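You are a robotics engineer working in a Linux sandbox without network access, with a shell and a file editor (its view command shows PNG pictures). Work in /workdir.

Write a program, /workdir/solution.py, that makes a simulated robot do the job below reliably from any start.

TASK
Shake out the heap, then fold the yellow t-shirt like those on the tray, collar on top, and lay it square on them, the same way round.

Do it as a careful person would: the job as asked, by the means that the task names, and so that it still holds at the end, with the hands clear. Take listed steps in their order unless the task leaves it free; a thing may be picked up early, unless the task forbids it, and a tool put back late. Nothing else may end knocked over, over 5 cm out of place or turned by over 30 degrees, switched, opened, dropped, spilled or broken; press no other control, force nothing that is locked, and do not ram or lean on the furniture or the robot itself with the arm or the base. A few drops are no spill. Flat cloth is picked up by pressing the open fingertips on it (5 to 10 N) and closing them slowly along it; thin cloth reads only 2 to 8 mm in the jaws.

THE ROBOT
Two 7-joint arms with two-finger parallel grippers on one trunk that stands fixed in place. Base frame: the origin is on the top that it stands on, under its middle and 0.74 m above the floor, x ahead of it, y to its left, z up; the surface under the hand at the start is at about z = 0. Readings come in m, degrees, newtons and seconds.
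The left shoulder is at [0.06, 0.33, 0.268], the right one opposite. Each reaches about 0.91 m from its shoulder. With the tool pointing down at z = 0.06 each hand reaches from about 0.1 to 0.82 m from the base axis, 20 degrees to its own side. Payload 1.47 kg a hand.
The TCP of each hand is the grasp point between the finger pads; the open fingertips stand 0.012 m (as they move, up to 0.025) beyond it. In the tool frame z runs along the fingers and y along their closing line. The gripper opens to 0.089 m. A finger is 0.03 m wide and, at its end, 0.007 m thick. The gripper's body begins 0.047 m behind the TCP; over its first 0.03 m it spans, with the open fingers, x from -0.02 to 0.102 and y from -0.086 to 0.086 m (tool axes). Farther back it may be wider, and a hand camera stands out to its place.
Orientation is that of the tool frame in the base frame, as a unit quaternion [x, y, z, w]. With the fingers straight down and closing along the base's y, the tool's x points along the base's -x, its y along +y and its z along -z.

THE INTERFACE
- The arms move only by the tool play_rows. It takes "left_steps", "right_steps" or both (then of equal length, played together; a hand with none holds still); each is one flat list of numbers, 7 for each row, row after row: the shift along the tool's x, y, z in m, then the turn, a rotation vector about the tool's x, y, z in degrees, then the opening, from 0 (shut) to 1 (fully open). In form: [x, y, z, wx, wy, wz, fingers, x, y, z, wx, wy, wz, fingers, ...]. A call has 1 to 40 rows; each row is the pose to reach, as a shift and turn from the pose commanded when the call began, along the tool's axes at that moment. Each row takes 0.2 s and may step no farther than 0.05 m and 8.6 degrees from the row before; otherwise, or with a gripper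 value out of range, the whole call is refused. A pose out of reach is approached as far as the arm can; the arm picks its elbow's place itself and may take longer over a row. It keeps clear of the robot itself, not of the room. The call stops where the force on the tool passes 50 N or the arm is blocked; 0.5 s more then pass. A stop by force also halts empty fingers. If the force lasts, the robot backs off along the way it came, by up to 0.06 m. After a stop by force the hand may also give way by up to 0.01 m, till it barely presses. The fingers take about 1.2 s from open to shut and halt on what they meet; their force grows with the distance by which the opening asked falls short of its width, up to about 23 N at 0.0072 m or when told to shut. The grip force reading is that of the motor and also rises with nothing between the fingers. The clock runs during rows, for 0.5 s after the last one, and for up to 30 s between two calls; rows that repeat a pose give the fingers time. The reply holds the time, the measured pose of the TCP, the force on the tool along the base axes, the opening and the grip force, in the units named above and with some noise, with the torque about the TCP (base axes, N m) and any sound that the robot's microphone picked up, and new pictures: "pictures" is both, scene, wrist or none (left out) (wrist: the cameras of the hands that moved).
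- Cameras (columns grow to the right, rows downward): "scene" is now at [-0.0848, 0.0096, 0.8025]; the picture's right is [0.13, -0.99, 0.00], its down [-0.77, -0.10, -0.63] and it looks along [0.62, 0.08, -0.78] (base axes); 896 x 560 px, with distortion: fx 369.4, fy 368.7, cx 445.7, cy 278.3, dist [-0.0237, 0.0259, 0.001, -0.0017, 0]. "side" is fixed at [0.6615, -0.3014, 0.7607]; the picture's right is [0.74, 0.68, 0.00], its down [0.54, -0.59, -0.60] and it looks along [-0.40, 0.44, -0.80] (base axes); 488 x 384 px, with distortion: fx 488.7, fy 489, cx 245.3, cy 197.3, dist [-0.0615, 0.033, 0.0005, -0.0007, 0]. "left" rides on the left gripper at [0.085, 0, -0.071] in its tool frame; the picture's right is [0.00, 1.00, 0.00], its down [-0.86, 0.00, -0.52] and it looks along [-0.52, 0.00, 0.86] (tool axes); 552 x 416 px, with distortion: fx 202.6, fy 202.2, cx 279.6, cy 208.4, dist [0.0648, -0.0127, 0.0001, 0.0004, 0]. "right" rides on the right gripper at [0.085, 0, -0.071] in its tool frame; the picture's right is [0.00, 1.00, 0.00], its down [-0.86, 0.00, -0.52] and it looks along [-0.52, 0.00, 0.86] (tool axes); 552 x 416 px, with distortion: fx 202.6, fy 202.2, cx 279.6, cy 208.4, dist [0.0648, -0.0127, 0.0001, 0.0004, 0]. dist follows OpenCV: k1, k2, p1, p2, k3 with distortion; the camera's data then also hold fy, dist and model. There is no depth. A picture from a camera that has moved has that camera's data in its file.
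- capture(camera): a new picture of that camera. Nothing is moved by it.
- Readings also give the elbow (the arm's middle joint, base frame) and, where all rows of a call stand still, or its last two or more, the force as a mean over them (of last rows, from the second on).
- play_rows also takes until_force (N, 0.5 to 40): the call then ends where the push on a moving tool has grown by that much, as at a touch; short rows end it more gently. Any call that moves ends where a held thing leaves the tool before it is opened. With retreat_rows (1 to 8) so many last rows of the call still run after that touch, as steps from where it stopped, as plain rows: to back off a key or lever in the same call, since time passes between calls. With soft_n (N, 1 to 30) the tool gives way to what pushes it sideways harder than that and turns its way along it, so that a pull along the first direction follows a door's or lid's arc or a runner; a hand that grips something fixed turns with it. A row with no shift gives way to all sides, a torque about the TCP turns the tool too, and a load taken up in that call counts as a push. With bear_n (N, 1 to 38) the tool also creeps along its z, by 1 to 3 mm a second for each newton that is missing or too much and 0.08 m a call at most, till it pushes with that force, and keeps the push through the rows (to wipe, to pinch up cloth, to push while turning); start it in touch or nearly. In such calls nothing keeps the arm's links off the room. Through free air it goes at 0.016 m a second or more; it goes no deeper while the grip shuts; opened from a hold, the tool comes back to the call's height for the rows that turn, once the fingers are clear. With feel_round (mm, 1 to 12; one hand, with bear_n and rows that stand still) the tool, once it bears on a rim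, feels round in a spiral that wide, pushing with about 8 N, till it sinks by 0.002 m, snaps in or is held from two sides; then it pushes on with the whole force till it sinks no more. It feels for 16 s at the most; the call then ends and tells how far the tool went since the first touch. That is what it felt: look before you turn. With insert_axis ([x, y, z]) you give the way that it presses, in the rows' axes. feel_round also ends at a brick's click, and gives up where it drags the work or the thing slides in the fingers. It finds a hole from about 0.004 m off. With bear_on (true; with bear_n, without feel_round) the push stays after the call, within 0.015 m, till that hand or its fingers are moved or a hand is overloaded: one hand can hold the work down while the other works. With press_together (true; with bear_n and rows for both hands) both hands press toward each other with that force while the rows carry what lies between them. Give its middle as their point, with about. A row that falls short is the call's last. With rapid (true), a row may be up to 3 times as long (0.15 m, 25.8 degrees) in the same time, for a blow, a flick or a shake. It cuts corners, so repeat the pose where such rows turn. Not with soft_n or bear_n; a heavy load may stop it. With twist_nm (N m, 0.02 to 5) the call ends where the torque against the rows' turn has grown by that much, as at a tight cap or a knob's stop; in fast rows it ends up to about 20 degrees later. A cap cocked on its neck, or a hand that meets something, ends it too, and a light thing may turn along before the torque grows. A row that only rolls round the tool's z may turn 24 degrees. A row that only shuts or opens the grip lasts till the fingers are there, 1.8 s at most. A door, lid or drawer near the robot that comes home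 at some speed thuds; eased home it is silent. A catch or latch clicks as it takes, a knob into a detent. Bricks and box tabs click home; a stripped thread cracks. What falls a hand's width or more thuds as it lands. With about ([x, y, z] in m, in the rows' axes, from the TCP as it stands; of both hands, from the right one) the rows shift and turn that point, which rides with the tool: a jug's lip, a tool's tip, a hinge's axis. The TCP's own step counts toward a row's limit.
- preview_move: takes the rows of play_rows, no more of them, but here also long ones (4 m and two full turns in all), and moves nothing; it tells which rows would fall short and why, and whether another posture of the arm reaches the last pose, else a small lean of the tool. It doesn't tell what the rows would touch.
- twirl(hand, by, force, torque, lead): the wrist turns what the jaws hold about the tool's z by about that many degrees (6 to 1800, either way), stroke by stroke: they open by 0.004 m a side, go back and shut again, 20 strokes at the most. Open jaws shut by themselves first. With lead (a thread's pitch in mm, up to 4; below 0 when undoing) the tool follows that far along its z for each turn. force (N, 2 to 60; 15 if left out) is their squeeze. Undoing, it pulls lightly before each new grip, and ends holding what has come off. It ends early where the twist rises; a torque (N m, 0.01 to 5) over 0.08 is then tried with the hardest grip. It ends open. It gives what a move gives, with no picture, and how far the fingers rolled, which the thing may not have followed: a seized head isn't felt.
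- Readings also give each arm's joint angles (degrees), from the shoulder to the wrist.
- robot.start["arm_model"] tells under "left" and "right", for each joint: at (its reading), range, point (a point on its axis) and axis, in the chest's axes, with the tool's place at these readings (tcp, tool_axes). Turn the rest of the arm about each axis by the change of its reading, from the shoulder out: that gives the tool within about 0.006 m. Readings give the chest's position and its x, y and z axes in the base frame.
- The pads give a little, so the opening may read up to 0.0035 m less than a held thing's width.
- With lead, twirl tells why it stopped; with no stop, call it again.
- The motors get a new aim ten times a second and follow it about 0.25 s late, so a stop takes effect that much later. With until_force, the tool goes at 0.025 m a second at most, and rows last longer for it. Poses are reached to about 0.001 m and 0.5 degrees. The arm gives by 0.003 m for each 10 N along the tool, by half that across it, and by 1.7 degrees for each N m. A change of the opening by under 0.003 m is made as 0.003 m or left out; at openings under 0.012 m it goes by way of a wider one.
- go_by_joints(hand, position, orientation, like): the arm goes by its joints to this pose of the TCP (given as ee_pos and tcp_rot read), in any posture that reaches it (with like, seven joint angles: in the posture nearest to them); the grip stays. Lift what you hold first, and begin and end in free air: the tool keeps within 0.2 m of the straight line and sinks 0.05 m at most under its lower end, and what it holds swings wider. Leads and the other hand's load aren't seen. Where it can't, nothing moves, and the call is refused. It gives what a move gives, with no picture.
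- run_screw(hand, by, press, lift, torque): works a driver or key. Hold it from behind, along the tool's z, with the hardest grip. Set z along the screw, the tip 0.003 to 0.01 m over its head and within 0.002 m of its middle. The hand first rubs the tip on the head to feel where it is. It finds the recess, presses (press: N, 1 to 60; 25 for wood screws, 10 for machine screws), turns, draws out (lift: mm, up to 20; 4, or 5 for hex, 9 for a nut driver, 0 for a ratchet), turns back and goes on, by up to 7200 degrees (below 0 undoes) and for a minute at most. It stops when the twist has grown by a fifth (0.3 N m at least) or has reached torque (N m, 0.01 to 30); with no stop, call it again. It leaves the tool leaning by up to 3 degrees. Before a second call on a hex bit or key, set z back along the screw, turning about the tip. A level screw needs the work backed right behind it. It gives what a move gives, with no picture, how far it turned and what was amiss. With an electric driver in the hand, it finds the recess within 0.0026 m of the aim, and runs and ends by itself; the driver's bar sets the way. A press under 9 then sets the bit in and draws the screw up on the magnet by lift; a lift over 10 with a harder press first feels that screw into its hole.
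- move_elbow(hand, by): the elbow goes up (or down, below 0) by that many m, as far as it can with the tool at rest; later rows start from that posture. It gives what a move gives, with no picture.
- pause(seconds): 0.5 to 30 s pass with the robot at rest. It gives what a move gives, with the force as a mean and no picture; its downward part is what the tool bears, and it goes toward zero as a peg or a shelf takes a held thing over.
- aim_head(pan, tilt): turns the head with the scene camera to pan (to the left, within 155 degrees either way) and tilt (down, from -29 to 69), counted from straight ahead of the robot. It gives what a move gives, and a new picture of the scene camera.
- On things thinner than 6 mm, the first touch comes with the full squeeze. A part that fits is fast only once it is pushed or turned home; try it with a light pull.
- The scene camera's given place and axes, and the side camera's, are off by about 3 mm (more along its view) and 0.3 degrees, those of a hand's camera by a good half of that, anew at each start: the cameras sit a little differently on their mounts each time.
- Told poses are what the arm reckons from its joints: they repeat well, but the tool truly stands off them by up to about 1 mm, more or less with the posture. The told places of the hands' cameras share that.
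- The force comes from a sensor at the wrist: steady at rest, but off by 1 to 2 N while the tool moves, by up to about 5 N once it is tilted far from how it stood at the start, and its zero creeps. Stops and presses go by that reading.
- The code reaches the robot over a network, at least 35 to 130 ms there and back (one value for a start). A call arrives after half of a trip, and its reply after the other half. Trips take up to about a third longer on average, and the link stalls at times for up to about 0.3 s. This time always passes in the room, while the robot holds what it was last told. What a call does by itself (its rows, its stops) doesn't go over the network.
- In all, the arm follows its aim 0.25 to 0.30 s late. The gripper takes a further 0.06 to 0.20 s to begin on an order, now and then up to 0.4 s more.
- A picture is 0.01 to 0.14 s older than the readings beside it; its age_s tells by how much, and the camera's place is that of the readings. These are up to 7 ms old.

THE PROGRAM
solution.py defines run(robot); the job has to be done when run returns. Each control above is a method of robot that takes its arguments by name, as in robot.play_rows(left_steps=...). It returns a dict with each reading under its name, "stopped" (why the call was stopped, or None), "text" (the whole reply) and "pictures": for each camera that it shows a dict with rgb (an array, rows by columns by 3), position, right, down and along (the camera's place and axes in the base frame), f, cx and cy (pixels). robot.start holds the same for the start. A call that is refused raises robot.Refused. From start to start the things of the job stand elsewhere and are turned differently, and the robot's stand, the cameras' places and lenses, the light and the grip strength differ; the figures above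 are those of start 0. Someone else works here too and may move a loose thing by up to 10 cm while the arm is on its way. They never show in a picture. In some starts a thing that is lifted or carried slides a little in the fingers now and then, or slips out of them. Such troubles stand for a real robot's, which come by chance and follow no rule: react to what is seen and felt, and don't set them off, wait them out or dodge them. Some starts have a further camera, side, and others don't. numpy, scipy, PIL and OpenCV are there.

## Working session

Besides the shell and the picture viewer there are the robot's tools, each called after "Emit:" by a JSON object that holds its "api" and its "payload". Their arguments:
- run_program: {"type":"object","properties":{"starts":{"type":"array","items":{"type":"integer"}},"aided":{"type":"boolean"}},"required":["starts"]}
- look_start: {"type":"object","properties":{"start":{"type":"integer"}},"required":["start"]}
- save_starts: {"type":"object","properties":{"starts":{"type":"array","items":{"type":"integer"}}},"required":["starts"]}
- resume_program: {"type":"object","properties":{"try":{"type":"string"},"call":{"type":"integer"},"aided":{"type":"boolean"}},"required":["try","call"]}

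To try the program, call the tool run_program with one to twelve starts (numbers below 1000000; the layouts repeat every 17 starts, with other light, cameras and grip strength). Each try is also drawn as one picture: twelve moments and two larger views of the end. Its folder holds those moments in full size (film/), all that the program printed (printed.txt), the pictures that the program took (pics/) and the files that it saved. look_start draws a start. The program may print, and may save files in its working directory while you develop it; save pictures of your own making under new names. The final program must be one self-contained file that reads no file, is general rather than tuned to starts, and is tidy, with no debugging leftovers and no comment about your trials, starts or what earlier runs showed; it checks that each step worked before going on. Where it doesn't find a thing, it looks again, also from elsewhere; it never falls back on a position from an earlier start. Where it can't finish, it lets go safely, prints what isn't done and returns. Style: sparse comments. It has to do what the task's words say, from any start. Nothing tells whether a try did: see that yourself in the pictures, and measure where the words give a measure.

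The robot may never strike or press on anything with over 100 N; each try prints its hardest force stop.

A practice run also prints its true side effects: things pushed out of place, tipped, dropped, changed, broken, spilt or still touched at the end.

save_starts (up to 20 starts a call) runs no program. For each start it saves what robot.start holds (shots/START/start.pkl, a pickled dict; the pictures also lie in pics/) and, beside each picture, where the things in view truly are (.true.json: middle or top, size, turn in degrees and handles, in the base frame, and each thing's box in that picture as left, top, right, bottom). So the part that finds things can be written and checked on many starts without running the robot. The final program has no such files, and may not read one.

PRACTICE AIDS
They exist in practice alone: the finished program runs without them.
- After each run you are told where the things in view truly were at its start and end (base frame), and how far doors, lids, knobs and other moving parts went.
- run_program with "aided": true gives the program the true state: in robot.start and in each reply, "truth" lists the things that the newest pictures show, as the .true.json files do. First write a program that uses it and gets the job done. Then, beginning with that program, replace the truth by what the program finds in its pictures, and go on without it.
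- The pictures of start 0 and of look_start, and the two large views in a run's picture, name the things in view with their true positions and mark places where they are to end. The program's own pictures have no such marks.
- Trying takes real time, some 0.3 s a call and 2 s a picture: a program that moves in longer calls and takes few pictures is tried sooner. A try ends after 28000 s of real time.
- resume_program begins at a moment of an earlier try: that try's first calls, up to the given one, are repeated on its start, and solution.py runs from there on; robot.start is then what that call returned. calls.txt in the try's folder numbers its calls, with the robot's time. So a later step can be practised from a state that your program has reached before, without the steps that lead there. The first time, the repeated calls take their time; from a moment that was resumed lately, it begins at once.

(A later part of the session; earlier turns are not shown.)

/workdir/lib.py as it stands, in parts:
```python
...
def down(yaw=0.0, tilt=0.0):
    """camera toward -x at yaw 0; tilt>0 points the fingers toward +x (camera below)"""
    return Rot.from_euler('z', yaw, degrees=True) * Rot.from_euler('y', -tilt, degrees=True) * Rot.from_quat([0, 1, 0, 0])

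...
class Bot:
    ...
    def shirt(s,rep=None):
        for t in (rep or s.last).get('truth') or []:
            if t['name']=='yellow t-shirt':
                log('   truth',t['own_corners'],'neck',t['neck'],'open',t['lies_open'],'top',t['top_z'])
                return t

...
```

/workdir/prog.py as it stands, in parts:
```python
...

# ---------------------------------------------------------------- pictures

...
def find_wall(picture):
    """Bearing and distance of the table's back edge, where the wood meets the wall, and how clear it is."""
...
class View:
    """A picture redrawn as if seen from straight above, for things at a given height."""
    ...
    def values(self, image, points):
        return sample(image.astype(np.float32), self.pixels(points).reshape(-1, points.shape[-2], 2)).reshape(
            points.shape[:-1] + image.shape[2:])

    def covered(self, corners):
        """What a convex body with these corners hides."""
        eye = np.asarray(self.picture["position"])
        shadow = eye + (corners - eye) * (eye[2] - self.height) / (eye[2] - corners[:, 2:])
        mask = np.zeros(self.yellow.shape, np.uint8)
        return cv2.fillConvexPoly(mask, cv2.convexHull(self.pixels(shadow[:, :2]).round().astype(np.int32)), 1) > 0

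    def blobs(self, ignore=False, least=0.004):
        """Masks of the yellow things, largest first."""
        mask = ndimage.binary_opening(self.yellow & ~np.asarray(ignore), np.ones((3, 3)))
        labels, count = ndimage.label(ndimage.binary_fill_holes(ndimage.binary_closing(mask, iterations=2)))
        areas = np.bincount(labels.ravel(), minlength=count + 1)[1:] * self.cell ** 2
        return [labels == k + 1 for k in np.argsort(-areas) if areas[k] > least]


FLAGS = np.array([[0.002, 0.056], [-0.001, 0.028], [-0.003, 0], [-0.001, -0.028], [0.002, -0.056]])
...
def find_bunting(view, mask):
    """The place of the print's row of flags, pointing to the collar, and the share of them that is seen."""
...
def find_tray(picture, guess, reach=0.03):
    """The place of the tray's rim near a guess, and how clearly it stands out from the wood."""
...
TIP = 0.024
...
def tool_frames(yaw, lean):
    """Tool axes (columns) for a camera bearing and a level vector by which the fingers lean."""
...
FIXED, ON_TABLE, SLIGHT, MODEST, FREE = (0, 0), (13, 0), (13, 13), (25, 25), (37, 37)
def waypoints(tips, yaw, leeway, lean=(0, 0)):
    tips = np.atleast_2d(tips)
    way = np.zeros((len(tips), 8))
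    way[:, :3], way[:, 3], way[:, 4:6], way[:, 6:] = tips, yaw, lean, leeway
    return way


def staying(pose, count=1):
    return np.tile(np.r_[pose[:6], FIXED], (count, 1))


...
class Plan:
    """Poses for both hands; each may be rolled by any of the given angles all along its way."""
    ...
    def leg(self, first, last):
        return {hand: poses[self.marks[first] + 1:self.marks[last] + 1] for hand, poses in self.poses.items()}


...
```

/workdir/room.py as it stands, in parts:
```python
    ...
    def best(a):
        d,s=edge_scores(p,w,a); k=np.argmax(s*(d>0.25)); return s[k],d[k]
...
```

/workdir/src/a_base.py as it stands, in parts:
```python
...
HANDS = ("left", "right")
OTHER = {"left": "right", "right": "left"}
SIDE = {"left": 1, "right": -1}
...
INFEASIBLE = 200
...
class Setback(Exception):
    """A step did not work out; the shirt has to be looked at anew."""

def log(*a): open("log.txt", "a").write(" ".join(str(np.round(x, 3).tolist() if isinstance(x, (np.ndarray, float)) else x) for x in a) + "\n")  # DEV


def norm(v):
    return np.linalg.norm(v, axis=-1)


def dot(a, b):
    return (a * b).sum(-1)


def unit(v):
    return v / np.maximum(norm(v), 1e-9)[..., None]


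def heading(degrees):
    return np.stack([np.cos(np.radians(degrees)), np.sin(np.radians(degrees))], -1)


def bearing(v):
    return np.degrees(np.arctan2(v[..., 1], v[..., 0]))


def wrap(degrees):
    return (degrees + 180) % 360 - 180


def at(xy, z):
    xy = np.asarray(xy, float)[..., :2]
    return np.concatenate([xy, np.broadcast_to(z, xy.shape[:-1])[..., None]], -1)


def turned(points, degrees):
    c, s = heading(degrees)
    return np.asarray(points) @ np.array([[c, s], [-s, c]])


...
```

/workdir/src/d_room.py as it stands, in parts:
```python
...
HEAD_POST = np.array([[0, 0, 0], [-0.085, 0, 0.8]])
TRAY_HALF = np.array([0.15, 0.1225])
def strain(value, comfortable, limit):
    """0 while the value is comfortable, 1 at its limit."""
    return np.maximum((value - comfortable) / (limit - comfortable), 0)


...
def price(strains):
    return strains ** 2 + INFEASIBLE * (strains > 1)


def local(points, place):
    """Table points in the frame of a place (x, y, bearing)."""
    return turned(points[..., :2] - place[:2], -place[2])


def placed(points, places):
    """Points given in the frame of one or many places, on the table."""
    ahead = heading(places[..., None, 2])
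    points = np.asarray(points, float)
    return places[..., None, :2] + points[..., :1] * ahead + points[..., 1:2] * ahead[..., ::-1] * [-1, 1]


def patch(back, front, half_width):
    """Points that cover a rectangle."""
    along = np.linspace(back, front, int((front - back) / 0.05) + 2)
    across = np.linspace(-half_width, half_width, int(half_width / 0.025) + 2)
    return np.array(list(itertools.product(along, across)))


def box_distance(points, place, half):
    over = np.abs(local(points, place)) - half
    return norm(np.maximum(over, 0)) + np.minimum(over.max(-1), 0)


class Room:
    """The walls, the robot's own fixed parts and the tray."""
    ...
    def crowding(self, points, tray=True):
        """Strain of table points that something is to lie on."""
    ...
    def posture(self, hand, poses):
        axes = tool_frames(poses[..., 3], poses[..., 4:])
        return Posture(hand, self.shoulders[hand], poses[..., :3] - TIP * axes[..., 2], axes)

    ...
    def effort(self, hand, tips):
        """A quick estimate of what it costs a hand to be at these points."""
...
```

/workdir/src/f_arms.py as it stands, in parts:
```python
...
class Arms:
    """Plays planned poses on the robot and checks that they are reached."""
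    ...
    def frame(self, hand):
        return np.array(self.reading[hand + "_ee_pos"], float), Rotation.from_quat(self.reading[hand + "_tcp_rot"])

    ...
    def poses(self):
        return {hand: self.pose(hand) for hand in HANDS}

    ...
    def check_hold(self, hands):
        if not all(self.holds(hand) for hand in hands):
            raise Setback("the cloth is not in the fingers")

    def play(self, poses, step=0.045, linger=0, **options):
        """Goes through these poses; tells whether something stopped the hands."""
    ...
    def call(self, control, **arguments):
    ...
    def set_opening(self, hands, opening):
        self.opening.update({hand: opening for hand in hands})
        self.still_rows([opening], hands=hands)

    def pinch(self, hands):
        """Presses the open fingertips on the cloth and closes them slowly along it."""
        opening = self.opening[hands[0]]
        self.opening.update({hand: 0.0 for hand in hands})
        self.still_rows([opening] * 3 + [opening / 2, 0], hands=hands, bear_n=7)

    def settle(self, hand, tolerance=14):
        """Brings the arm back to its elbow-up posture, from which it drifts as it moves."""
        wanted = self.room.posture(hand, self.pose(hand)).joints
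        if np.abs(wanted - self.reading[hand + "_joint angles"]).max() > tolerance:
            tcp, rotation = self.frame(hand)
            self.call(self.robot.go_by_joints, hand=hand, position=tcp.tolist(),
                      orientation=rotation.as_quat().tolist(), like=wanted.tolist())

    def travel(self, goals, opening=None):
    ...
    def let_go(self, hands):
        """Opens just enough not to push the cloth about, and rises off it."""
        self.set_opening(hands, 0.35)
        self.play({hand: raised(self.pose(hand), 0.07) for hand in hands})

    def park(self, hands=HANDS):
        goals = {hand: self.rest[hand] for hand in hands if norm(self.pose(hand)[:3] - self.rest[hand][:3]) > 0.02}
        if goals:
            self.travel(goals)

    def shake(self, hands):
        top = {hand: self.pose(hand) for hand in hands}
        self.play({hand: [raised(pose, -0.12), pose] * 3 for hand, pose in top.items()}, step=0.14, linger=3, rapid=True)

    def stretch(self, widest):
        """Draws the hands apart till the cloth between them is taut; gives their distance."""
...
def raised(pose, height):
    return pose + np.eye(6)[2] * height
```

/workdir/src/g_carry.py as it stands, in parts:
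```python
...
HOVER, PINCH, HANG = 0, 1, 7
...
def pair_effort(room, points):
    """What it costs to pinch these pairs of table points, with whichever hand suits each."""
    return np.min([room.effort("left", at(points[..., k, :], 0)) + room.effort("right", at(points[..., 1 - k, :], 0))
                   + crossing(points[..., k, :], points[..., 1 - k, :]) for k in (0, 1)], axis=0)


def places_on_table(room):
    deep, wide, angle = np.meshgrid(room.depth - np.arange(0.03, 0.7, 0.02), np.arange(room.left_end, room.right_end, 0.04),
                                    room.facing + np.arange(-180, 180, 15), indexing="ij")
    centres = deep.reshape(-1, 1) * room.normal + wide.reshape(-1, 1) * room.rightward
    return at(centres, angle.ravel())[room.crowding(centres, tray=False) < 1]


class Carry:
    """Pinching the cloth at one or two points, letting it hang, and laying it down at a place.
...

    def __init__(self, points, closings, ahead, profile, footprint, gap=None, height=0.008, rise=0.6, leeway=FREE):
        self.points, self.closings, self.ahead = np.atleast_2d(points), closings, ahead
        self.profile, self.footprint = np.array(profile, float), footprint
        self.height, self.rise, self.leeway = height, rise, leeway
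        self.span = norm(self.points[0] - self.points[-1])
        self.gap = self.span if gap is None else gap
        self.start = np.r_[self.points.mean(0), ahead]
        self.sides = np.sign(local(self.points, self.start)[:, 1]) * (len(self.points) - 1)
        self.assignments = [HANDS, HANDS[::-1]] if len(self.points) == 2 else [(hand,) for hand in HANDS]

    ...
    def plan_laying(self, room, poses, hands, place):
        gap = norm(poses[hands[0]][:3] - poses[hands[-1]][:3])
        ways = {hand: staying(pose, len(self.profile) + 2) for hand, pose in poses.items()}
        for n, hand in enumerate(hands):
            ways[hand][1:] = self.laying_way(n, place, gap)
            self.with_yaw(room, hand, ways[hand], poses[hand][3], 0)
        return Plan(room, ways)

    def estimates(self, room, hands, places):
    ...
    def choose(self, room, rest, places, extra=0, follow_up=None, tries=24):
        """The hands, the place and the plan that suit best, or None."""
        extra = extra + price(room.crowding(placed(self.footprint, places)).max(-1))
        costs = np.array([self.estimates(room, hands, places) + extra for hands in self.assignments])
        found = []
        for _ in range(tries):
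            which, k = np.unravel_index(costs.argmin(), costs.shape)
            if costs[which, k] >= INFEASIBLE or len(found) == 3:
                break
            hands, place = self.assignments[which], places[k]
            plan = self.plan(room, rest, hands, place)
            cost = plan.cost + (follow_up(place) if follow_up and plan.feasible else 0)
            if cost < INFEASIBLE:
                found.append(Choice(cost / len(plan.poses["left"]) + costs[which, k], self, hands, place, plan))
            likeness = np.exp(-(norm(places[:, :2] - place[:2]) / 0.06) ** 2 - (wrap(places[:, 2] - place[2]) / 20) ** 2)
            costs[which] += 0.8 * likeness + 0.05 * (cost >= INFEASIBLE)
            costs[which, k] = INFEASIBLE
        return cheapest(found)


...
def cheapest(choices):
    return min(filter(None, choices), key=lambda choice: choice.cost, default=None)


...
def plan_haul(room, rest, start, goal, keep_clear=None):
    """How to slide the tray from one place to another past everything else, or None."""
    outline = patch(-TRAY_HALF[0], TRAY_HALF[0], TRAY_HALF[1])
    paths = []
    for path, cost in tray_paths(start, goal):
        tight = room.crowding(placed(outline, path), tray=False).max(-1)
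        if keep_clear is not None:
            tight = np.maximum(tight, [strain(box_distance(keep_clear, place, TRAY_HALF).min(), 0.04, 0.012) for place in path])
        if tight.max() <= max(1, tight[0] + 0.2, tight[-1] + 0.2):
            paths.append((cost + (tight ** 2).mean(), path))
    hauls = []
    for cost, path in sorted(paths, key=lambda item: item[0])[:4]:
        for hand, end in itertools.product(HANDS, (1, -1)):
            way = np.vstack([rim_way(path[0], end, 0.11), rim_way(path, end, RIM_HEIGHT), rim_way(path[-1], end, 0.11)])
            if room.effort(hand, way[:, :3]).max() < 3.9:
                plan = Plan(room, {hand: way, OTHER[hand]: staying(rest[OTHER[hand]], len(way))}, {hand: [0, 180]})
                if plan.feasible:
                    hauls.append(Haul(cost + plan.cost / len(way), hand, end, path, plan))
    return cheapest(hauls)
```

View /workdir/pics/t.png

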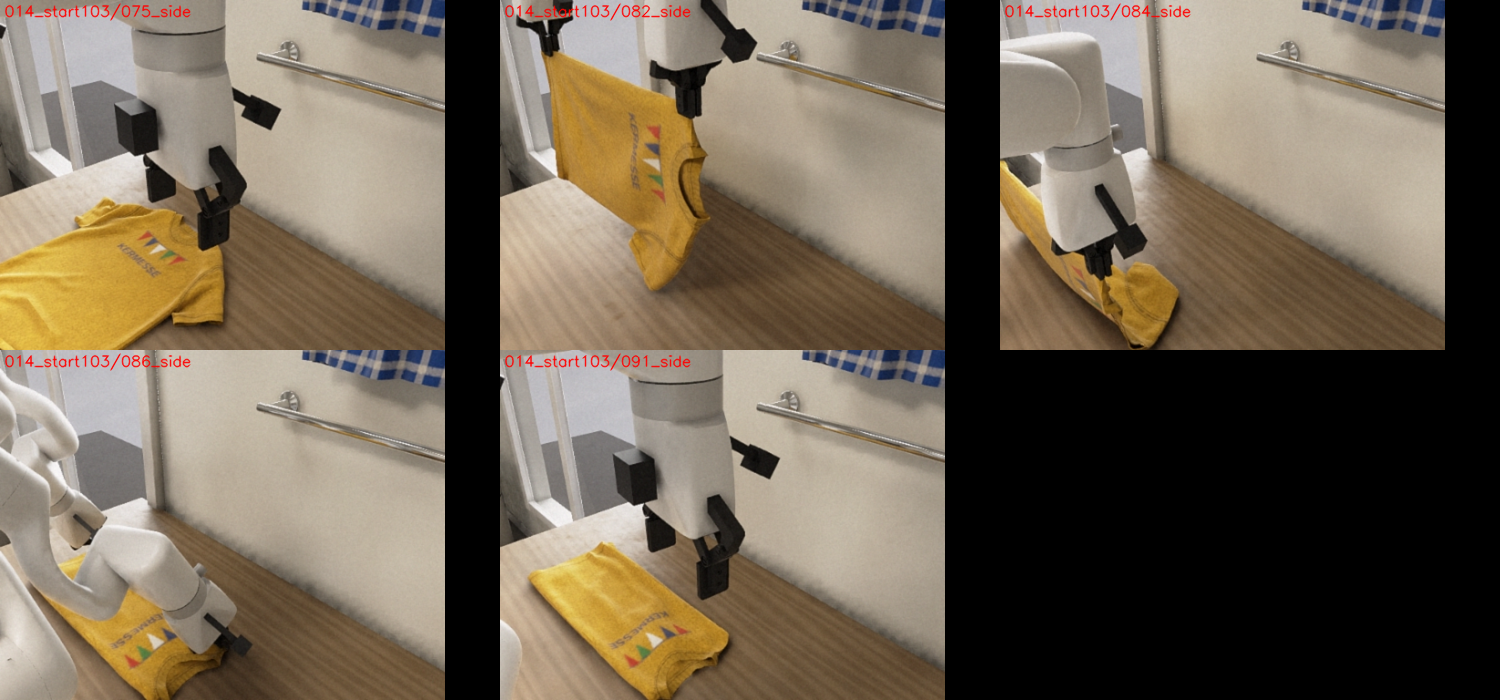

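```bash
cd /workdir && cat > src/h_shirt.py <<'E'


# ---------------------------------------------------------------- the shirt's shape

# The flat shirt, seen from its row of flags: x runs to the collar, y to the side.
HALF_SHIRT = np.array([[0.089, 0.025], [0.106, 0.053], [0.083, 0.105], [0.051, 0.142], [-0.042, 0.241],
                       [-0.107, 0.19], [-0.084, 0.168], [-0.379, 0.172]])
SHIRT = np.vstack([HALF_SHIRT, HALF_SHIRT[::-1] * [1, -1]])
SHIRT_AREA = cv2.contourArea(SHIRT.astype(np.float32))
EDGE_GRIPS = np.array([[0.04, 0.135], [-0.362, 0.157]])
FOLD_GRIPS = np.array([[0.058, 0.1], [-0.354, 0.1]])


def along_outline(corners, count):
    loop = np.vstack([corners, corners[:1]])
    run = np.r_[0, np.cumsum(norm(np.diff(loop, axis=0)))]
    return np.stack([np.interp(np.linspace(0, run[-1], count, endpoint=False), run, column) for column in loop.T], -1)


class Region:
    """A flat area that tells how far outside it points are."""

    def __init__(self, mask, origin, cell):
        self.origin, self.cell = origin, cell
        self.field = (cell * (ndimage.distance_transform_edt(~mask) - ndimage.distance_transform_edt(mask)
                              + mask - 0.5)).astype(np.float32)
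        self.points = origin + cell * np.argwhere(mask)[:, ::-1]
        self.area, self.centre = len(self.points) * cell ** 2, self.points.mean(0)
        contours, _ = cv2.findContours(mask.astype(np.uint8), cv2.RETR_EXTERNAL, cv2.CHAIN_APPROX_NONE)
        self.outline = origin + cell * max(contours, key=len)[:, 0]

    def distance(self, points):
        pixels = ((points - self.origin) / self.cell).astype(np.float32).reshape(-1, *points.shape[-2:])
        return cv2.remap(self.field, pixels, None, cv2.INTER_LINEAR, borderMode=cv2.BORDER_REPLICATE).reshape(
            points.shape[:-1])

    def ends(self):
        """The two points that lie farthest apart."""
        hull = cv2.convexHull(self.outline.astype(np.float32))[:, 0]
        spans = norm(hull[:, None] - hull)
        return hull[list(np.unravel_index(spans.argmax(), spans.shape))]

    def inside_tip(self, tip, depth=0.016):
        """A point to pinch just inside a tip, and the bearing in which the tip points."""
        outward = unit(tip - self.points[norm(self.points - tip) < 0.04].mean(0))
        return tip - depth * outward, bearing(outward)


FLAT = Region(cv2.fillPoly(np.zeros((500, 500), np.uint8), [((SHIRT + 0.5) / 0.002).round().astype(np.int32)], 1) > 0,
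              np.array([-0.5, -0.5]), 0.002)


def beyond_fold(points, shapes):
    """A shape is a place of the flat shirt, then the bearing and offset of a line beyond which it is folded over."""
    return dot(points - FLAT.centre, heading(shapes[..., None, 3])) - shapes[..., None, 4]


def mirrored(points, shapes, over):
    return points - 2 * over[..., None] * heading(shapes[..., None, 3])


def folded(points, shapes):
    """Where points of the flat shirt lie on the table."""
    return placed(mirrored(points, shapes, np.maximum(beyond_fold(points, shapes), 0)), shapes)


def shape_distance(points, shapes):
    inverse = at(0 * shapes[..., :2], -shapes[..., 2])
    points = placed(points - shapes[..., None, :2], inverse)
    over = beyond_fold(points, shapes)
    return np.maximum(np.minimum(FLAT.distance(points), FLAT.distance(mirrored(points, shapes, over))), over)


class ShirtFit:
    """The flat or once folded shirt that explains a silhouette best."""

    def __init__(self, region, bunting=None):
        self.region, self.bunting = region, bunting
        self.seen, self.rim = along_outline(region.outline, 70), along_outline(SHIRT, 60)
        shapes = self.first_guesses()
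        random = np.random.default_rng(0)
        for keep, scale in zip((60, 60, 40, 30, 20, 12, 8, 5, 3, 3), 0.75 ** np.arange(10)):
            shapes = shapes[np.argsort(self.misfit(shapes))[:keep]]
            tried = shapes[:, None] + scale * random.normal(size=(keep, 90, 5)) * [0.012, 0.012, 4, 8, 0.015]
            tried[:, 0] = shapes
            shapes = tried[np.arange(keep), self.misfit(tried.reshape(-1, 5)).reshape(keep, -1).argmin(1)]
        self.shape, self.error = shapes[self.misfit(shapes).argmin()], self.misfit(shapes).min()

    def first_guesses(self):
        folds = np.array([[0, 0, 0, angle, offset] for angle in range(0, 360, 15) for offset in np.arange(0, 0.28, 0.03)])
        cloth = FLAT.points[::97]
        over = beyond_fold(cloth, folds)
        weights = np.where(FLAT.distance(mirrored(cloth, folds, over)) < 0, 0.5, 1)
        centres = (folded(cloth, folds) * weights[..., None]).sum(1) / weights.sum(1)[:, None]
        shapes = [np.c_[self.region.centre - turned(centres, angle), np.full(len(folds), angle), folds[:, 3:]]
                  for angle in range(0, 360, 10)]
        return np.vstack(shapes + ([folds + np.r_[self.bunting, 0, 0]] if self.bunting is not None else []))

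    def misfit(self, shapes):
        misses = np.c_[shape_distance(self.seen, shapes), np.maximum(self.region.distance(folded(self.rim, shapes)), 0)]
        cost = np.log1p((misses / 0.008) ** 2).mean(1)
        if self.bunting is not None:
            flags = placed(FLAGS, self.bunting)
            found = folded(FLAGS, shapes)
            cost += 0.1 * np.log1p((np.minimum(norm(found - flags).mean(1), norm(found - flags[::-1]).mean(1)) / 0.012) ** 2)
        return cost

    def grips(self, points):
        """Table points for these points of the shirt, or None where it lies double or out of shape."""
        over = beyond_fold(points, self.shape)
        doubled = (FLAT.distance(mirrored(points, self.shape, over)) < 0.018) & (np.abs(over) > 0.03)
        if doubled.any() or over.max() > 0.03:
            return None
        rim = along_outline(SHIRT, 200)
        shifts = np.array(list(itertools.product(np.arange(-0.03, 0.031, 0.002), repeat=2)))
        found, errors = [], []
        for point in points:
            near = folded(rim[norm(rim - point) < 0.09], self.shape)
            near = near[shape_distance(near, self.shape) > -0.004]
            cost = np.log1p((self.region.distance(near + shifts[:, None]) / 0.005) ** 2).mean(1) + (norm(shifts) / 0.035) ** 2
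            found.append(folded(point[None], self.shape)[0] + shifts[cost.argmin()])
            errors.append(cost.min())
        found = np.array(found)
        return None if self.region.distance(found).max() > -0.005 else (found, max(errors))


class Oblong:
    """A folded shirt with its print on top: its place, pointing to the collar, and its measures."""

    def __init__(self, region, bunting):
        place = bunting.copy()
        for _ in range(3):
            points = local(region.points, place)
            back, front = np.percentile(points[:, 0], [0.3, 99.7])
            stations = np.linspace(back + 0.03, front - 0.05, 16)
            sides = np.array([np.percentile(points[np.abs(points[:, 0] - x) < 0.005, 1], [0, 100]) for x in stations])
            slope, offset = np.polyfit(stations, sides.mean(1), 1)
            middle = (back + front) / 2
            place = np.r_[placed([[middle, offset + slope * middle]], place)[0], place[2] + np.degrees(np.arctan(slope))]
        self.region, self.place, self.length = region, place, front - back
        self.stations, self.sides = stations - middle, sides
        self.width = np.median(np.diff(sides))
        self.bulge = np.abs(sides).max() - self.width / 2
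        self.filled = region.area / (self.length * self.width)
        self.print_at, self.print_turn = local(bunting, place), wrap(bunting[2] - place[2])

    def across(self, station, inset):
        """Two points inside the long edges."""
        edges = [np.median(side[np.argsort(np.abs(self.stations - station))[:3]]) for side in self.sides.T]
        return np.array([[station, edges[0] + inset], [station, edges[1] - inset]])
E
cat > src/i_job.py <<'E'


# ---------------------------------------------------------------- the job

PILE_TOP = 0.049
STRIP_PROFILE = [(-0.055, 0.39), (-0.06, 0.33), (-0.135, 0.262), (-0.215, 0.197), (-0.15, 0.165), (-0.08, 0.075),
                 (-0.03, 0.032), (0, 0.015)]
PACKET_PROFILE = np.array([(-0.144, 0.27), (-0.144, 0.232), (-0.084, 0.205), (0.006, 0.13), (0.076, 0.052), (0.103, 0.016)])
PACKET = patch(-0.125, 0.125, 0.11)


def trailing(length, top):
    return [(-length, top), (-0.7 * length, 0.72 * min(top, 1.05 * length)), (0, 0.014)]


class Job:
    def __init__(self, robot):
        self.robot = robot
        chest = np.array(robot.start["chest position"], float)
        shoulders = {hand: chest + [0.06, SIDE[hand] * 0.33, 0] for hand in HANDS}
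        self.room = Room(shoulders, *self.find_back_wall())
        self.arms = Arms(robot, self.room)
        self.places = None
        self.expected = self.watched = self.pile = self.home = self.tray_grip = None

    # Looking

    def find_back_wall(self):
        walls = [find_wall(self.robot.start["pictures"]["scene"])]
        for pan in (0, 35, -35):
            if max(walls)[0] < 0.1:
                walls.append(find_wall(self.robot.aim_head(pan=pan, tilt=55)["pictures"]["scene"]))
        log("walls", walls)  # DEV
        return max(walls)[1:]

    def picture(self, camera):
        reply = self.robot.capture(camera=camera)
        log("  picture", camera, [(t["name"][:6], t.get("own_corners"), t.get("neck"), t.get("lies_open"), t.get("top_z"), t["centre"], t.get("yaw")) for t in reply.get("truth") or [] if "towel" not in t["name"]])  # DEV
        return reply["pictures"][camera]

    def close_look(self, point):
        """A picture from straight above a point, by the hand that gets there more easily."""
        hand = min(HANDS, key=lambda hand: self.room.effort(hand, at([point[:2]], 0.27))[0])
        azimuth = self.room.azimuth(hand, point)
        reach = max(norm(point[:2] - self.room.shoulders[hand][:2]), 0.23)
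        way = waypoints([at(self.room.shoulders[hand][:2] + reach * heading(azimuth), 0.27)] * 2, azimuth, SLIGHT)
        self.arms.park([OTHER[hand]])
        plans = [Plan(self.room, {hand: way - np.r_[back * heading(azimuth), 0, 0, 0, 0, 0, 0],
                                  OTHER[hand]: staying(self.arms.rest[OTHER[hand]], 2)}, {hand: [0, 40, -40, 80, -80]})
                 for back in (0, 0.05, 0.1)]
        plan = next((plan for plan in plans if plan.cost < 3), min(plans, key=lambda plan: plan.cost))
        self.arms.travel({hand: plan.pose(hand, 0)}, opening=1.0)
        return self.picture(hand)

    def look_at_tray(self, guess):
        """Finds the tray and the top shirt on it; tells whether they are there."""
        for _ in range(3):
            picture = self.close_look(guess)
            view = View(picture, guess, 0.3, 0.043)
            prints = [find_bunting(view, mask) for mask in view.blobs(least=0.015)]
            for bunting in sorted((place for place, seen in prints if seen > 0.8), key=lambda p: norm(p[:2] - guess[:2])):
                tray, sides = find_tray(picture, bunting)
                log("tray", tray, sides, "bunting", bunting)  # DEV
                if np.sort(sides)[-2] > 0.45 and norm(tray[:2] - guess[:2]) < 0.09:
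                    self.room.tray, self.tray_picture = tray, picture
                    return True
            if not view.blobs():
                return False
            guess = min((view.points[mask].mean(0) for mask in view.blobs()), key=lambda p: norm(p - guess[:2]))
        return False

    def survey(self):
        self.arms.draw_in()
        spots = []
        for pan in (-55, 0):
            view = View(self.robot.aim_head(pan=pan, tilt=60)["pictures"]["scene"], (0.3, -0.25), 0.7, 0.04, 0.004)
            spots += [view.points[mask].mean(0) for mask in view.blobs(self.off_table(view), 0.002)]
        log("spots", np.array(spots))  # DEV
        around = [self.room.shoulders["right"][:2] + 0.28 * heading(azimuth) for azimuth in (-70, -120, -20)]
        rightmost = sorted(spots, key=lambda spot: spot[1])
        if not any(self.look_at_tray(spot) for spot in rightmost[:1] + around + rightmost[1:]):
            raise Hopeless("the tray with the folded shirts was not found")
        self.room.right_end = max(self.room.tray[:2] @ self.room.rightward + 0.25, 0.78)
        self.places = places_on_table(self.room)

    def off_table(self, view):
        return view.points @ self.room.normal > self.room.depth + 0.1

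    def tray_cover(self, view):
        corners = np.array(list(itertools.product((-1, 1), repeat=2)))
        return view.covered(np.vstack([at(placed(corners * TRAY_HALF, self.room.tray), 0),
                                       at(placed(corners * [0.135, 0.122], self.room.tray), PILE_TOP + 0.004)]))

    def cloth_in(self, view):
        masks = view.blobs(self.off_table(view) | self.tray_cover(view))
        if self.expected is None:
            masks = sorted(masks, key=lambda mask: norm(view.points[mask].mean(0) - self.room.tray[:2]) < 0.2)
        else:
            masks = sorted(masks, key=lambda mask: norm(view.points[mask] - self.expected).min() > 0.1)
        if not masks:
            return None
        region = Region(masks[0], view.origin, view.cell)
        bunting, seen = find_bunting(view, masks[0])
        log("cloth", region.centre, "area", region.area / SHIRT_AREA, "bunting", bunting, seen)  # DEV
        self.expected = region.centre
        return region, bunting if seen > 0.7 else None

    def look(self):
        """The shirt's silhouette from the head, and its print if that shows."""
        self.arms.park()
        for pan in (None, -40, 35, 0):
            picture = self.picture("scene") if pan is None else self.robot.aim_head(pan=pan, tilt=60)["pictures"]["scene"]
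            self.watched = View(picture, (0.35, -0.15), 0.65, 0.004, 0.0025)
            found = self.cloth_in(self.watched)
            if found:
                return found
        raise Hopeless("the shirt is nowhere to be seen")

    def look_at_folded(self, place, height):
        view = View(self.close_look(place), place, 0.38, height)
        found = self.cloth_in(view)
        if not found or found[1] is None:
            raise Setback("the folded shirt does not show its print")
        self.watched = view
        shirt = Oblong(*found)
        log("oblong", shirt.place, "size", shirt.length, shirt.width, "bulge", shirt.bulge, "filled", shirt.filled, "print", shirt.print_at, shirt.print_turn)  # DEV
        return shirt

    def has_moved(self, region):
        """Whether cloth now shows beside where the shirt was seen."""
        view = View(self.picture("scene"), region.centre, 0.42, 0.012, 0.004)
        before = self.watched
        was_bare = view.values if False else before.values(ndimage.distance_transform_edt(~before.yellow), view.points) * before.cell > 0.025
        new = view.yellow & was_bare & ~self.tray_cover(view) & ~self.off_table(view) & (region.distance(view.points) < 0.13)
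        log("  new cloth", new.sum() * view.cell ** 2 * 1e4)  # DEV
        return new.sum() * view.cell ** 2 > 0.0015

    # Handling

    def perform(self, choice, region, opening=0.45, stretch=None, shake=False, grab=False):
        if choice is None:
            raise Setback("the hands cannot reach the shirt as it lies")
        arms, carry, hands, plan = self.arms, choice.carry, choice.hands, choice.plan
        log("carry", hands, "from", carry.points, "to", choice.place, "travel", carry.profile[0, 0], "cost", choice.cost, plan.cost)  # DEV
        arms.travel({**{hand: arms.rest[hand] for hand in HANDS if not arms.resting(hand)},
                     **{hand: plan.pose(hand, HOVER) for hand in hands}}, opening)
        if self.has_moved(region):
            raise Moved()
        arms.play({hand: plan.leg(HOVER, PINCH)[hand] for hand in hands})
        if grab:
            arms.set_opening(hands, 0.0)
        else:
            arms.pinch(hands)
        arms.check_hold(hands)
        arms.play({hand: plan.leg(PINCH, HANG)[hand] for hand in hands})
        arms.check_hold(hands)
        if stretch:
            arms.stretch(stretch)
        if shake:
            arms.shake(hands)
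        arms.check_hold(hands)
        laying = carry.plan_laying(self.room, arms.poses(), hands, choice.place).leg(0, len(carry.profile))
        arms.play({hand: laying[hand] for hand in hands}, step=0.03)
        arms.check_hold(hands)
        arms.let_go(hands)
        self.expected = placed(carry.footprint, choice.place).mean(0)

    def choose(self, carry, penalty=0, extra=0, follow_up=None):
        choice = carry.choose(self.room, self.arms.rest, self.places, extra, follow_up)
        return choice and choice._replace(cost=choice.cost + penalty)

    def draw_out(self, region, tip=None):
        """Lets the shirt hang from one hand, shakes it and lays it out long, its lowest tip trailing."""
        grab = tip is None
        if grab:
            point, closings = region.points[region.distance(region.points[::20]).argmin() * 20], [0, 45, 90, 135]
            point = point - 0.02 * unit(point - HEAD_POST[1, :2])
        else:
            point, outward = region.inside_tip(tip)
            closings = [outward, outward + 90]
        choices = []
        for length, top in ((0.5, 0.5),) if grab else ((0.6, 0.56), (0.54, 0.55)):
            carry = Carry(point, [closings], 0, trailing(length, top), patch(-length, 0, 0.09), height=0.055 if grab else 0.008)
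            ends = placed([[0.04 - length, 0], [-0.02, 0]], self.places)
            choices.append(self.choose(carry, 8 * (0.6 - length), pair_effort(self.room, ends)))
        choice = cheapest(choices)
        self.perform(choice, region, 1.0 if grab else 0.45, shake=True, grab=grab)
        return placed([[choice.carry.profile[0, 0], 0]], choice.place)[0]

    def shake_by_ends(self, region):
        """Takes the two farthest tips, pulls the shirt taut, shakes it and lays it down."""
        points, outward = zip(*map(region.inside_tip, region.ends()))
        choices = []
        for side, length in itertools.product((90, -90), (0.36, 0.3, 0.24)):
            carry = Carry(points, [[a, a + 90] for a in outward], bearing(points[0] - points[1]) + side,
                          [(-length, 0.4)] + trailing(length, 0.31), patch(-0.33, 0.01, 0.27), gap=0.52)
            shoulder = placed([[-0.29, 0], [-0.02, 0.25]], self.places), placed([[-0.29, 0], [-0.02, -0.25]], self.places)
            choices.append(self.choose(carry, 12 * (0.36 - length), sum(pair_effort(self.room, p) for p in shoulder) / 2))
        self.perform(cheapest(choices), region, stretch=0.58, shake=True)

    def side_holds(self, fit, turn_over):
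        """Ways to take the shirt by a shoulder and the hem corner below it and lay it flat."""
        choices = []
        for side in (1, -1):
            found = fit.grips(EDGE_GRIPS * [1, side])
            for over, length in itertools.product(turn_over, (0.42, 0.35, 0.28, 0.21)) if found else ():
                points, error = found
                outward = bearing(points[0] - points[1]) + 90 * side
                carry = Carry(points, [[outward]] * 2, outward + 180 * over, [(-length, 0.43)] + trailing(length, 0.37),
                              patch(-length, 0.02, 0.25), gap=0.41)
                following = pair_effort(self.room, placed([[-0.05, 0.21], [-0.05, -0.21]], self.places))
                choices.append(self.choose(carry, error + 12 * (0.42 - length), following))
        return choices

    def fold_holds(self, fit):
        """Ways to take the shirt on one of its fold lines and lay it down with both sides folded under."""
        choices = []
        for side in (1, -1):
            found = fit.grips(FOLD_GRIPS * [1, side])
            log("fold grips", side, found)  # DEV
            if found and found[1] < 0.9:
                points, error = found
                outward = bearing(points[0] - points[1]) + 90 * side
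                carry = Carry(points, [[outward]] * 2, outward, STRIP_PROFILE, patch(-0.2, 0.035, 0.255), leeway=MODEST)
                middle = [[-0.165, 0], [0.005, 0]]
                choices.append(self.choose(carry, 2 * error, pair_effort(self.room, placed(middle, self.places)),
                                           lambda place: self.pinch_cost(placed(middle, place), place[2] + 90)))
        return choices

    def pinch_cost(self, points, closing):
        return min(Plan(self.room, {hand: waypoints([at(point, 0.09), at(point, 0.01)], closing + 90, ON_TABLE)
                                    for hand, point in zip(hands, points)}, {hand: [0, 180] for hand in HANDS}).cost
                   for hands in (HANDS, HANDS[::-1]))

    # The steps

    def shake_out_and_fold_sides(self):
        """Works on the shirt till it lies flat and face up, then folds its sides under."""
        tip, hangs, spreads = None, 0, 0
        for _ in range(16):
            region, bunting = self.look()
            fit = ShirtFit(region, bunting) if region.area > 0.42 * SHIRT_AREA else None
            log("fit", fit and fit.shape, fit and fit.error, "length", norm(np.subtract(*region.ends())))  # DEV
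            try:
                if fit and fit.error < 0.75 and spreads < 5:
                    choice = cheapest(self.fold_holds(fit)) if spreads and bunting is not None else None
                    if choice:
                        self.perform(choice, region, 0.4, stretch=0.47)
                        return choice.place
                    wide_open = region.area > 0.78 * SHIRT_AREA
                    turn_over = (0,) if spreads and bunting is not None else (1,) if spreads and wide_open else (0, 1)
                    choice = cheapest(self.side_holds(fit, turn_over))
                    if choice:
                        self.perform(choice, region, 0.4, stretch=0.5, shake=True)
                        spreads += 1
                        continue
                ends, spreads = region.ends(), 0
                if hangs >= 2 and norm(ends[0] - ends[1]) > 0.47:
                    tip, hangs = None, 0
                    self.shake_by_ends(region)
                elif tip is None and region.area < 0.3 * SHIRT_AREA and not hangs:
                    hangs = 1
                    tip = self.draw_out(region)
                else:
                    near = self.room.shoulders["right"][:2] / 2 + [0.35, 0.1] if tip is None else tip
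                    tip = self.draw_out(region, min(ends, key=lambda end: norm(end - near)))
                    hangs = 2
            except Moved:
                continue
            except Setback as trouble:
                log("setback", str(trouble))  # DEV
                self.arms.withdraw()
                tip, self.expected = None, None
        raise Hopeless("the shirt could not be shaken out flat")

    def fold_in_half(self, place):
        strip = self.look_at_folded(placed([[-0.08, 0]], place)[0], 0.01)
        if not (strip.length > 0.44 and 0.185 < strip.width < 0.235 and strip.bulge < 0.02 and abs(strip.print_at[1]) < 0.022):
            raise Setback("the sides are not folded neatly")
        points = placed(strip.across(strip.length / 2 - 0.245, 0.022), strip.place)
        carry = Carry(points, [[strip.place[2]]] * 2, strip.place[2] + 180, PACKET_PROFILE, PACKET,
                      gap=norm(points[0] - points[1]) + 0.005, rise=0.15, leeway=MODEST, height=0.01)
        edge = [[0.105, 0.085], [0.105, -0.085]]
        leaves_room = -2 * np.clip(norm(self.places[:, :2] - self.room.tray[:2]), 0, 0.75)
        choice = self.choose(carry, 0, pair_effort(self.room, placed(edge, self.places)) + leaves_room,
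                             lambda place: getattr(self.plan_stacking(placed(edge, place), place + [0, 0, 180], 8), "cost", INFEASIBLE) * 20)
        self.perform(choice, strip.region)
        return choice.place

    def stacking_carry(self, points, collar):
        return Carry(points, [[collar]] * 2, collar + 180, PACKET_PROFILE + [0, PILE_TOP], patch(-0.15, 0.15, 0.1225),
                     gap=norm(points[0] - points[1]) + 0.005, rise=0.15, leeway=MODEST, height=0.012, on_tray=True)

    def plan_stacking(self, points, packet, tries=24):
        """Where the tray has to stand for both hands to lay the packet on the pile."""
        tray, places = self.room.tray, self.places
        turn = np.abs(wrap(places[:, 2] + 180 - tray[2]))
        places = places[(turn < 125) & (self.room.crowding(placed(TRAY_CORNERS, places), tray=False).max(-1) < 1)]
        outline = placed(PACKET, packet)
        apart = box_distance(placed(TRAY_EDGE, places), packet, np.array([0.125, 0.11])).min(-1)
        extra = (price(strain(apart, 0.05, 0.02)) + (wrap(places[:, 2] + 180 - tray[2]) / 100) ** 2
                 + norm(places[:, :2] - tray[:2]) + INFEASIBLE * (norm(places[:, :2] - packet[:2]) < 0.2))

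        def hauling(place):
            return getattr(plan_haul(self.room, self.arms.rest, tray, place + [0, 0, 180], outline), "cost", INFEASIBLE / 10) * 10

        return self.stacking_carry(points, packet[2]).choose(self.room, self.arms.rest, places, extra, hauling, tries)
E
python3 - <<'E'
s=open('/workdir/src/a_base.py').read()
s=s.replace('''def log(''','''class Moved(Exception):
    """A thing is no longer where it was seen."""


class Hopeless(Exception):
    """The job cannot be finished."""


def log(''')
open('/workdir/src/a_base.py','w').write(s)
s=open('/workdir/src/d_room.py').read()
s=s.replace('''def box_distance(''','''TRAY_CORNERS = TRAY_HALF * np.array(list(itertools.product((-1, 1), repeat=2)))
TRAY_AREA = patch(-TRAY_HALF[0], *TRAY_HALF)
TRAY_EDGE = TRAY_AREA[np.isclose(np.abs(TRAY_AREA), TRAY_HALF).any(1)]


def box_distance(''')
open('/workdir/src/d_room.py','w').write(s)
s=open('/workdir/src/g_carry.py').read()
s=s.replace("height=0.008, rise=0.6, leeway=FREE):","height=0.008, rise=0.6, leeway=FREE,\n                 on_tray=False):")
s=s.replace("self.height, self.rise, self.leeway = height, rise, leeway","self.height, self.rise, self.leeway, self.on_tray = height, rise, leeway, on_tray")
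s=s.replace('''        extra = extra + price(room.crowding(placed(self.footprint, places)).max(-1))
        costs = np.array([self.estimates(room, hands, places) + extra for hands in self.assignments])
''','''        extra = extra + np.zeros(len(places))
        kept = (extra < 4) & (np.abs(wrap(places[:, 2] - self.ahead)) < (110 if len(self.points) == 2 else 181))
        places, extra = places[kept], extra[kept]
        if not len(places):
            return None
        costs = np.array([self.estimates(room, hands, places) + extra for hands in self.assignments])
        kept = costs.min(0) < costs.min() + 8
        places, costs = places[kept], costs[:, kept]
        costs += price(room.crowding(placed(self.footprint, places), not self.on_tray).max(-1))
''')
s=s.replace('''    outline = patch(-TRAY_HALF[0], TRAY_HALF[0], TRAY_HALF[1])
''','').replace("placed(outline, path)","placed(TRAY_EDGE, path)")
open('/workdir/src/g_carry.py','w').write(s)
s=open('/workdir/src/f_arms.py').read()
s=s.replace('''    def park(self, hands=HANDS):
        goals = {hand: self.rest[hand] for hand in hands if norm(self.pose(hand)[:3] - self.rest[hand][:3]) > 0.02}
        if goals:
            self.travel(goals)
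''','''    def resting(self, hand):
        return norm(self.pose(hand)[:3] - self.rest[hand][:3]) < 0.02

    def park(self, hands=HANDS):
        goals = {hand: self.rest[hand] for hand in hands if not self.resting(hand)}
        if goals:
            self.travel(goals)

    def draw_in(self):
        """From any posture: first away from the walls, then into the resting posture."""
        for hand in HANDS:
            pose, rest = self.pose(hand), self.rest[hand]
            try:
                self.play({hand: np.r_[rest[:2] + 0.03 * heading(rest[3] - SIDE[hand] * 45), rest[2:3], pose[3:]]})
            except Setback:
                pass
            self.by_joints(hand, rest)

    def withdraw(self):
        """Lets go of whatever the hands hold, as low as is safe, and parks them."""
        holding = [hand for hand in HANDS if self.opening[hand] == 0]
        try:
            if holding:
                self.play({hand: raised(self.pose(hand), -np.clip(self.pose(hand)[2] - 0.2, 0, 0.2)) for hand in holding})
        except Setback:
            pass
        try:
            self.set_opening(HANDS, 0.6)
            self.park()
        except Setback:
            self.draw_in()
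''')
s=s.replace('''        wanted = self.room.posture(hand, self.pose(hand)).joints
        if np.abs(wanted - self.reading[hand + "_joint angles"]).max() > tolerance:
            tcp, rotation = self.frame(hand)
            self.call(self.robot.go_by_joints, hand=hand, position=tcp.tolist(),
                      orientation=rotation.as_quat().tolist(), like=wanted.tolist())
''','''        pose = self.pose(hand)
        if np.abs(self.room.posture(hand, pose).joints - self.reading[hand + "_joint angles"]).max() > tolerance:
            self.by_joints(hand, pose)

    def by_joints(self, hand, pose):
        axes = tool_frames(pose[3], pose[4:])
        self.call(self.robot.go_by_joints, hand=hand, position=(pose[:3] - TIP * axes[:, 2]).tolist(),
                  orientation=Rotation.from_matrix(axes).as_quat().tolist(), like=self.room.posture(hand, pose).joints.tolist())
''')
open('/workdir/src/f_arms.py','w').write(s)
E
grep -n "chest" start0/*.txt 2>/dev/null | head -3; python3 -c "
import pickle; d=pickle.load(open('/workdir/shots/0/start.pkl','rb')); print([k for k in d]); print({k:type(v).__name__ for k,v in d['pictures']['scene'].items()}); print(d['arm_model']['left']['point'][:3])"
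```

```text
['stopped', 'text', 't', 'left_ee_pos', 'left_tcp_rot', 'left_force', 'left_ft_torque', 'left_gripper_width', 'left_gripper_force', 'left_joint angles', 'left_elbow', 'right_ee_pos', 'right_tcp_rot', 'right_force', 'right_ft_torque', 'right_gripper_width', 'right_gripper_force', 'right_joint angles', 'right_elbow', 'chest position', 'chest axes', 'head pan, tilt', 'pictures', 'arm_model']
{'position': 'ndarray', 'right': 'ndarray', 'down': 'ndarray', 'along': 'ndarray', 'f': 'float', 'cx': 'float', 'cy': 'float', 'fy': 'float', 'dist': 'ndarray', 'model': 'str', 'age_s': 'float', 'rgb': 'ndarray'}
[[0.06, 0.33, 0.0], [0.06, 0.33, 0.0], [0.0106, 0.4726, 0.2512]]
```

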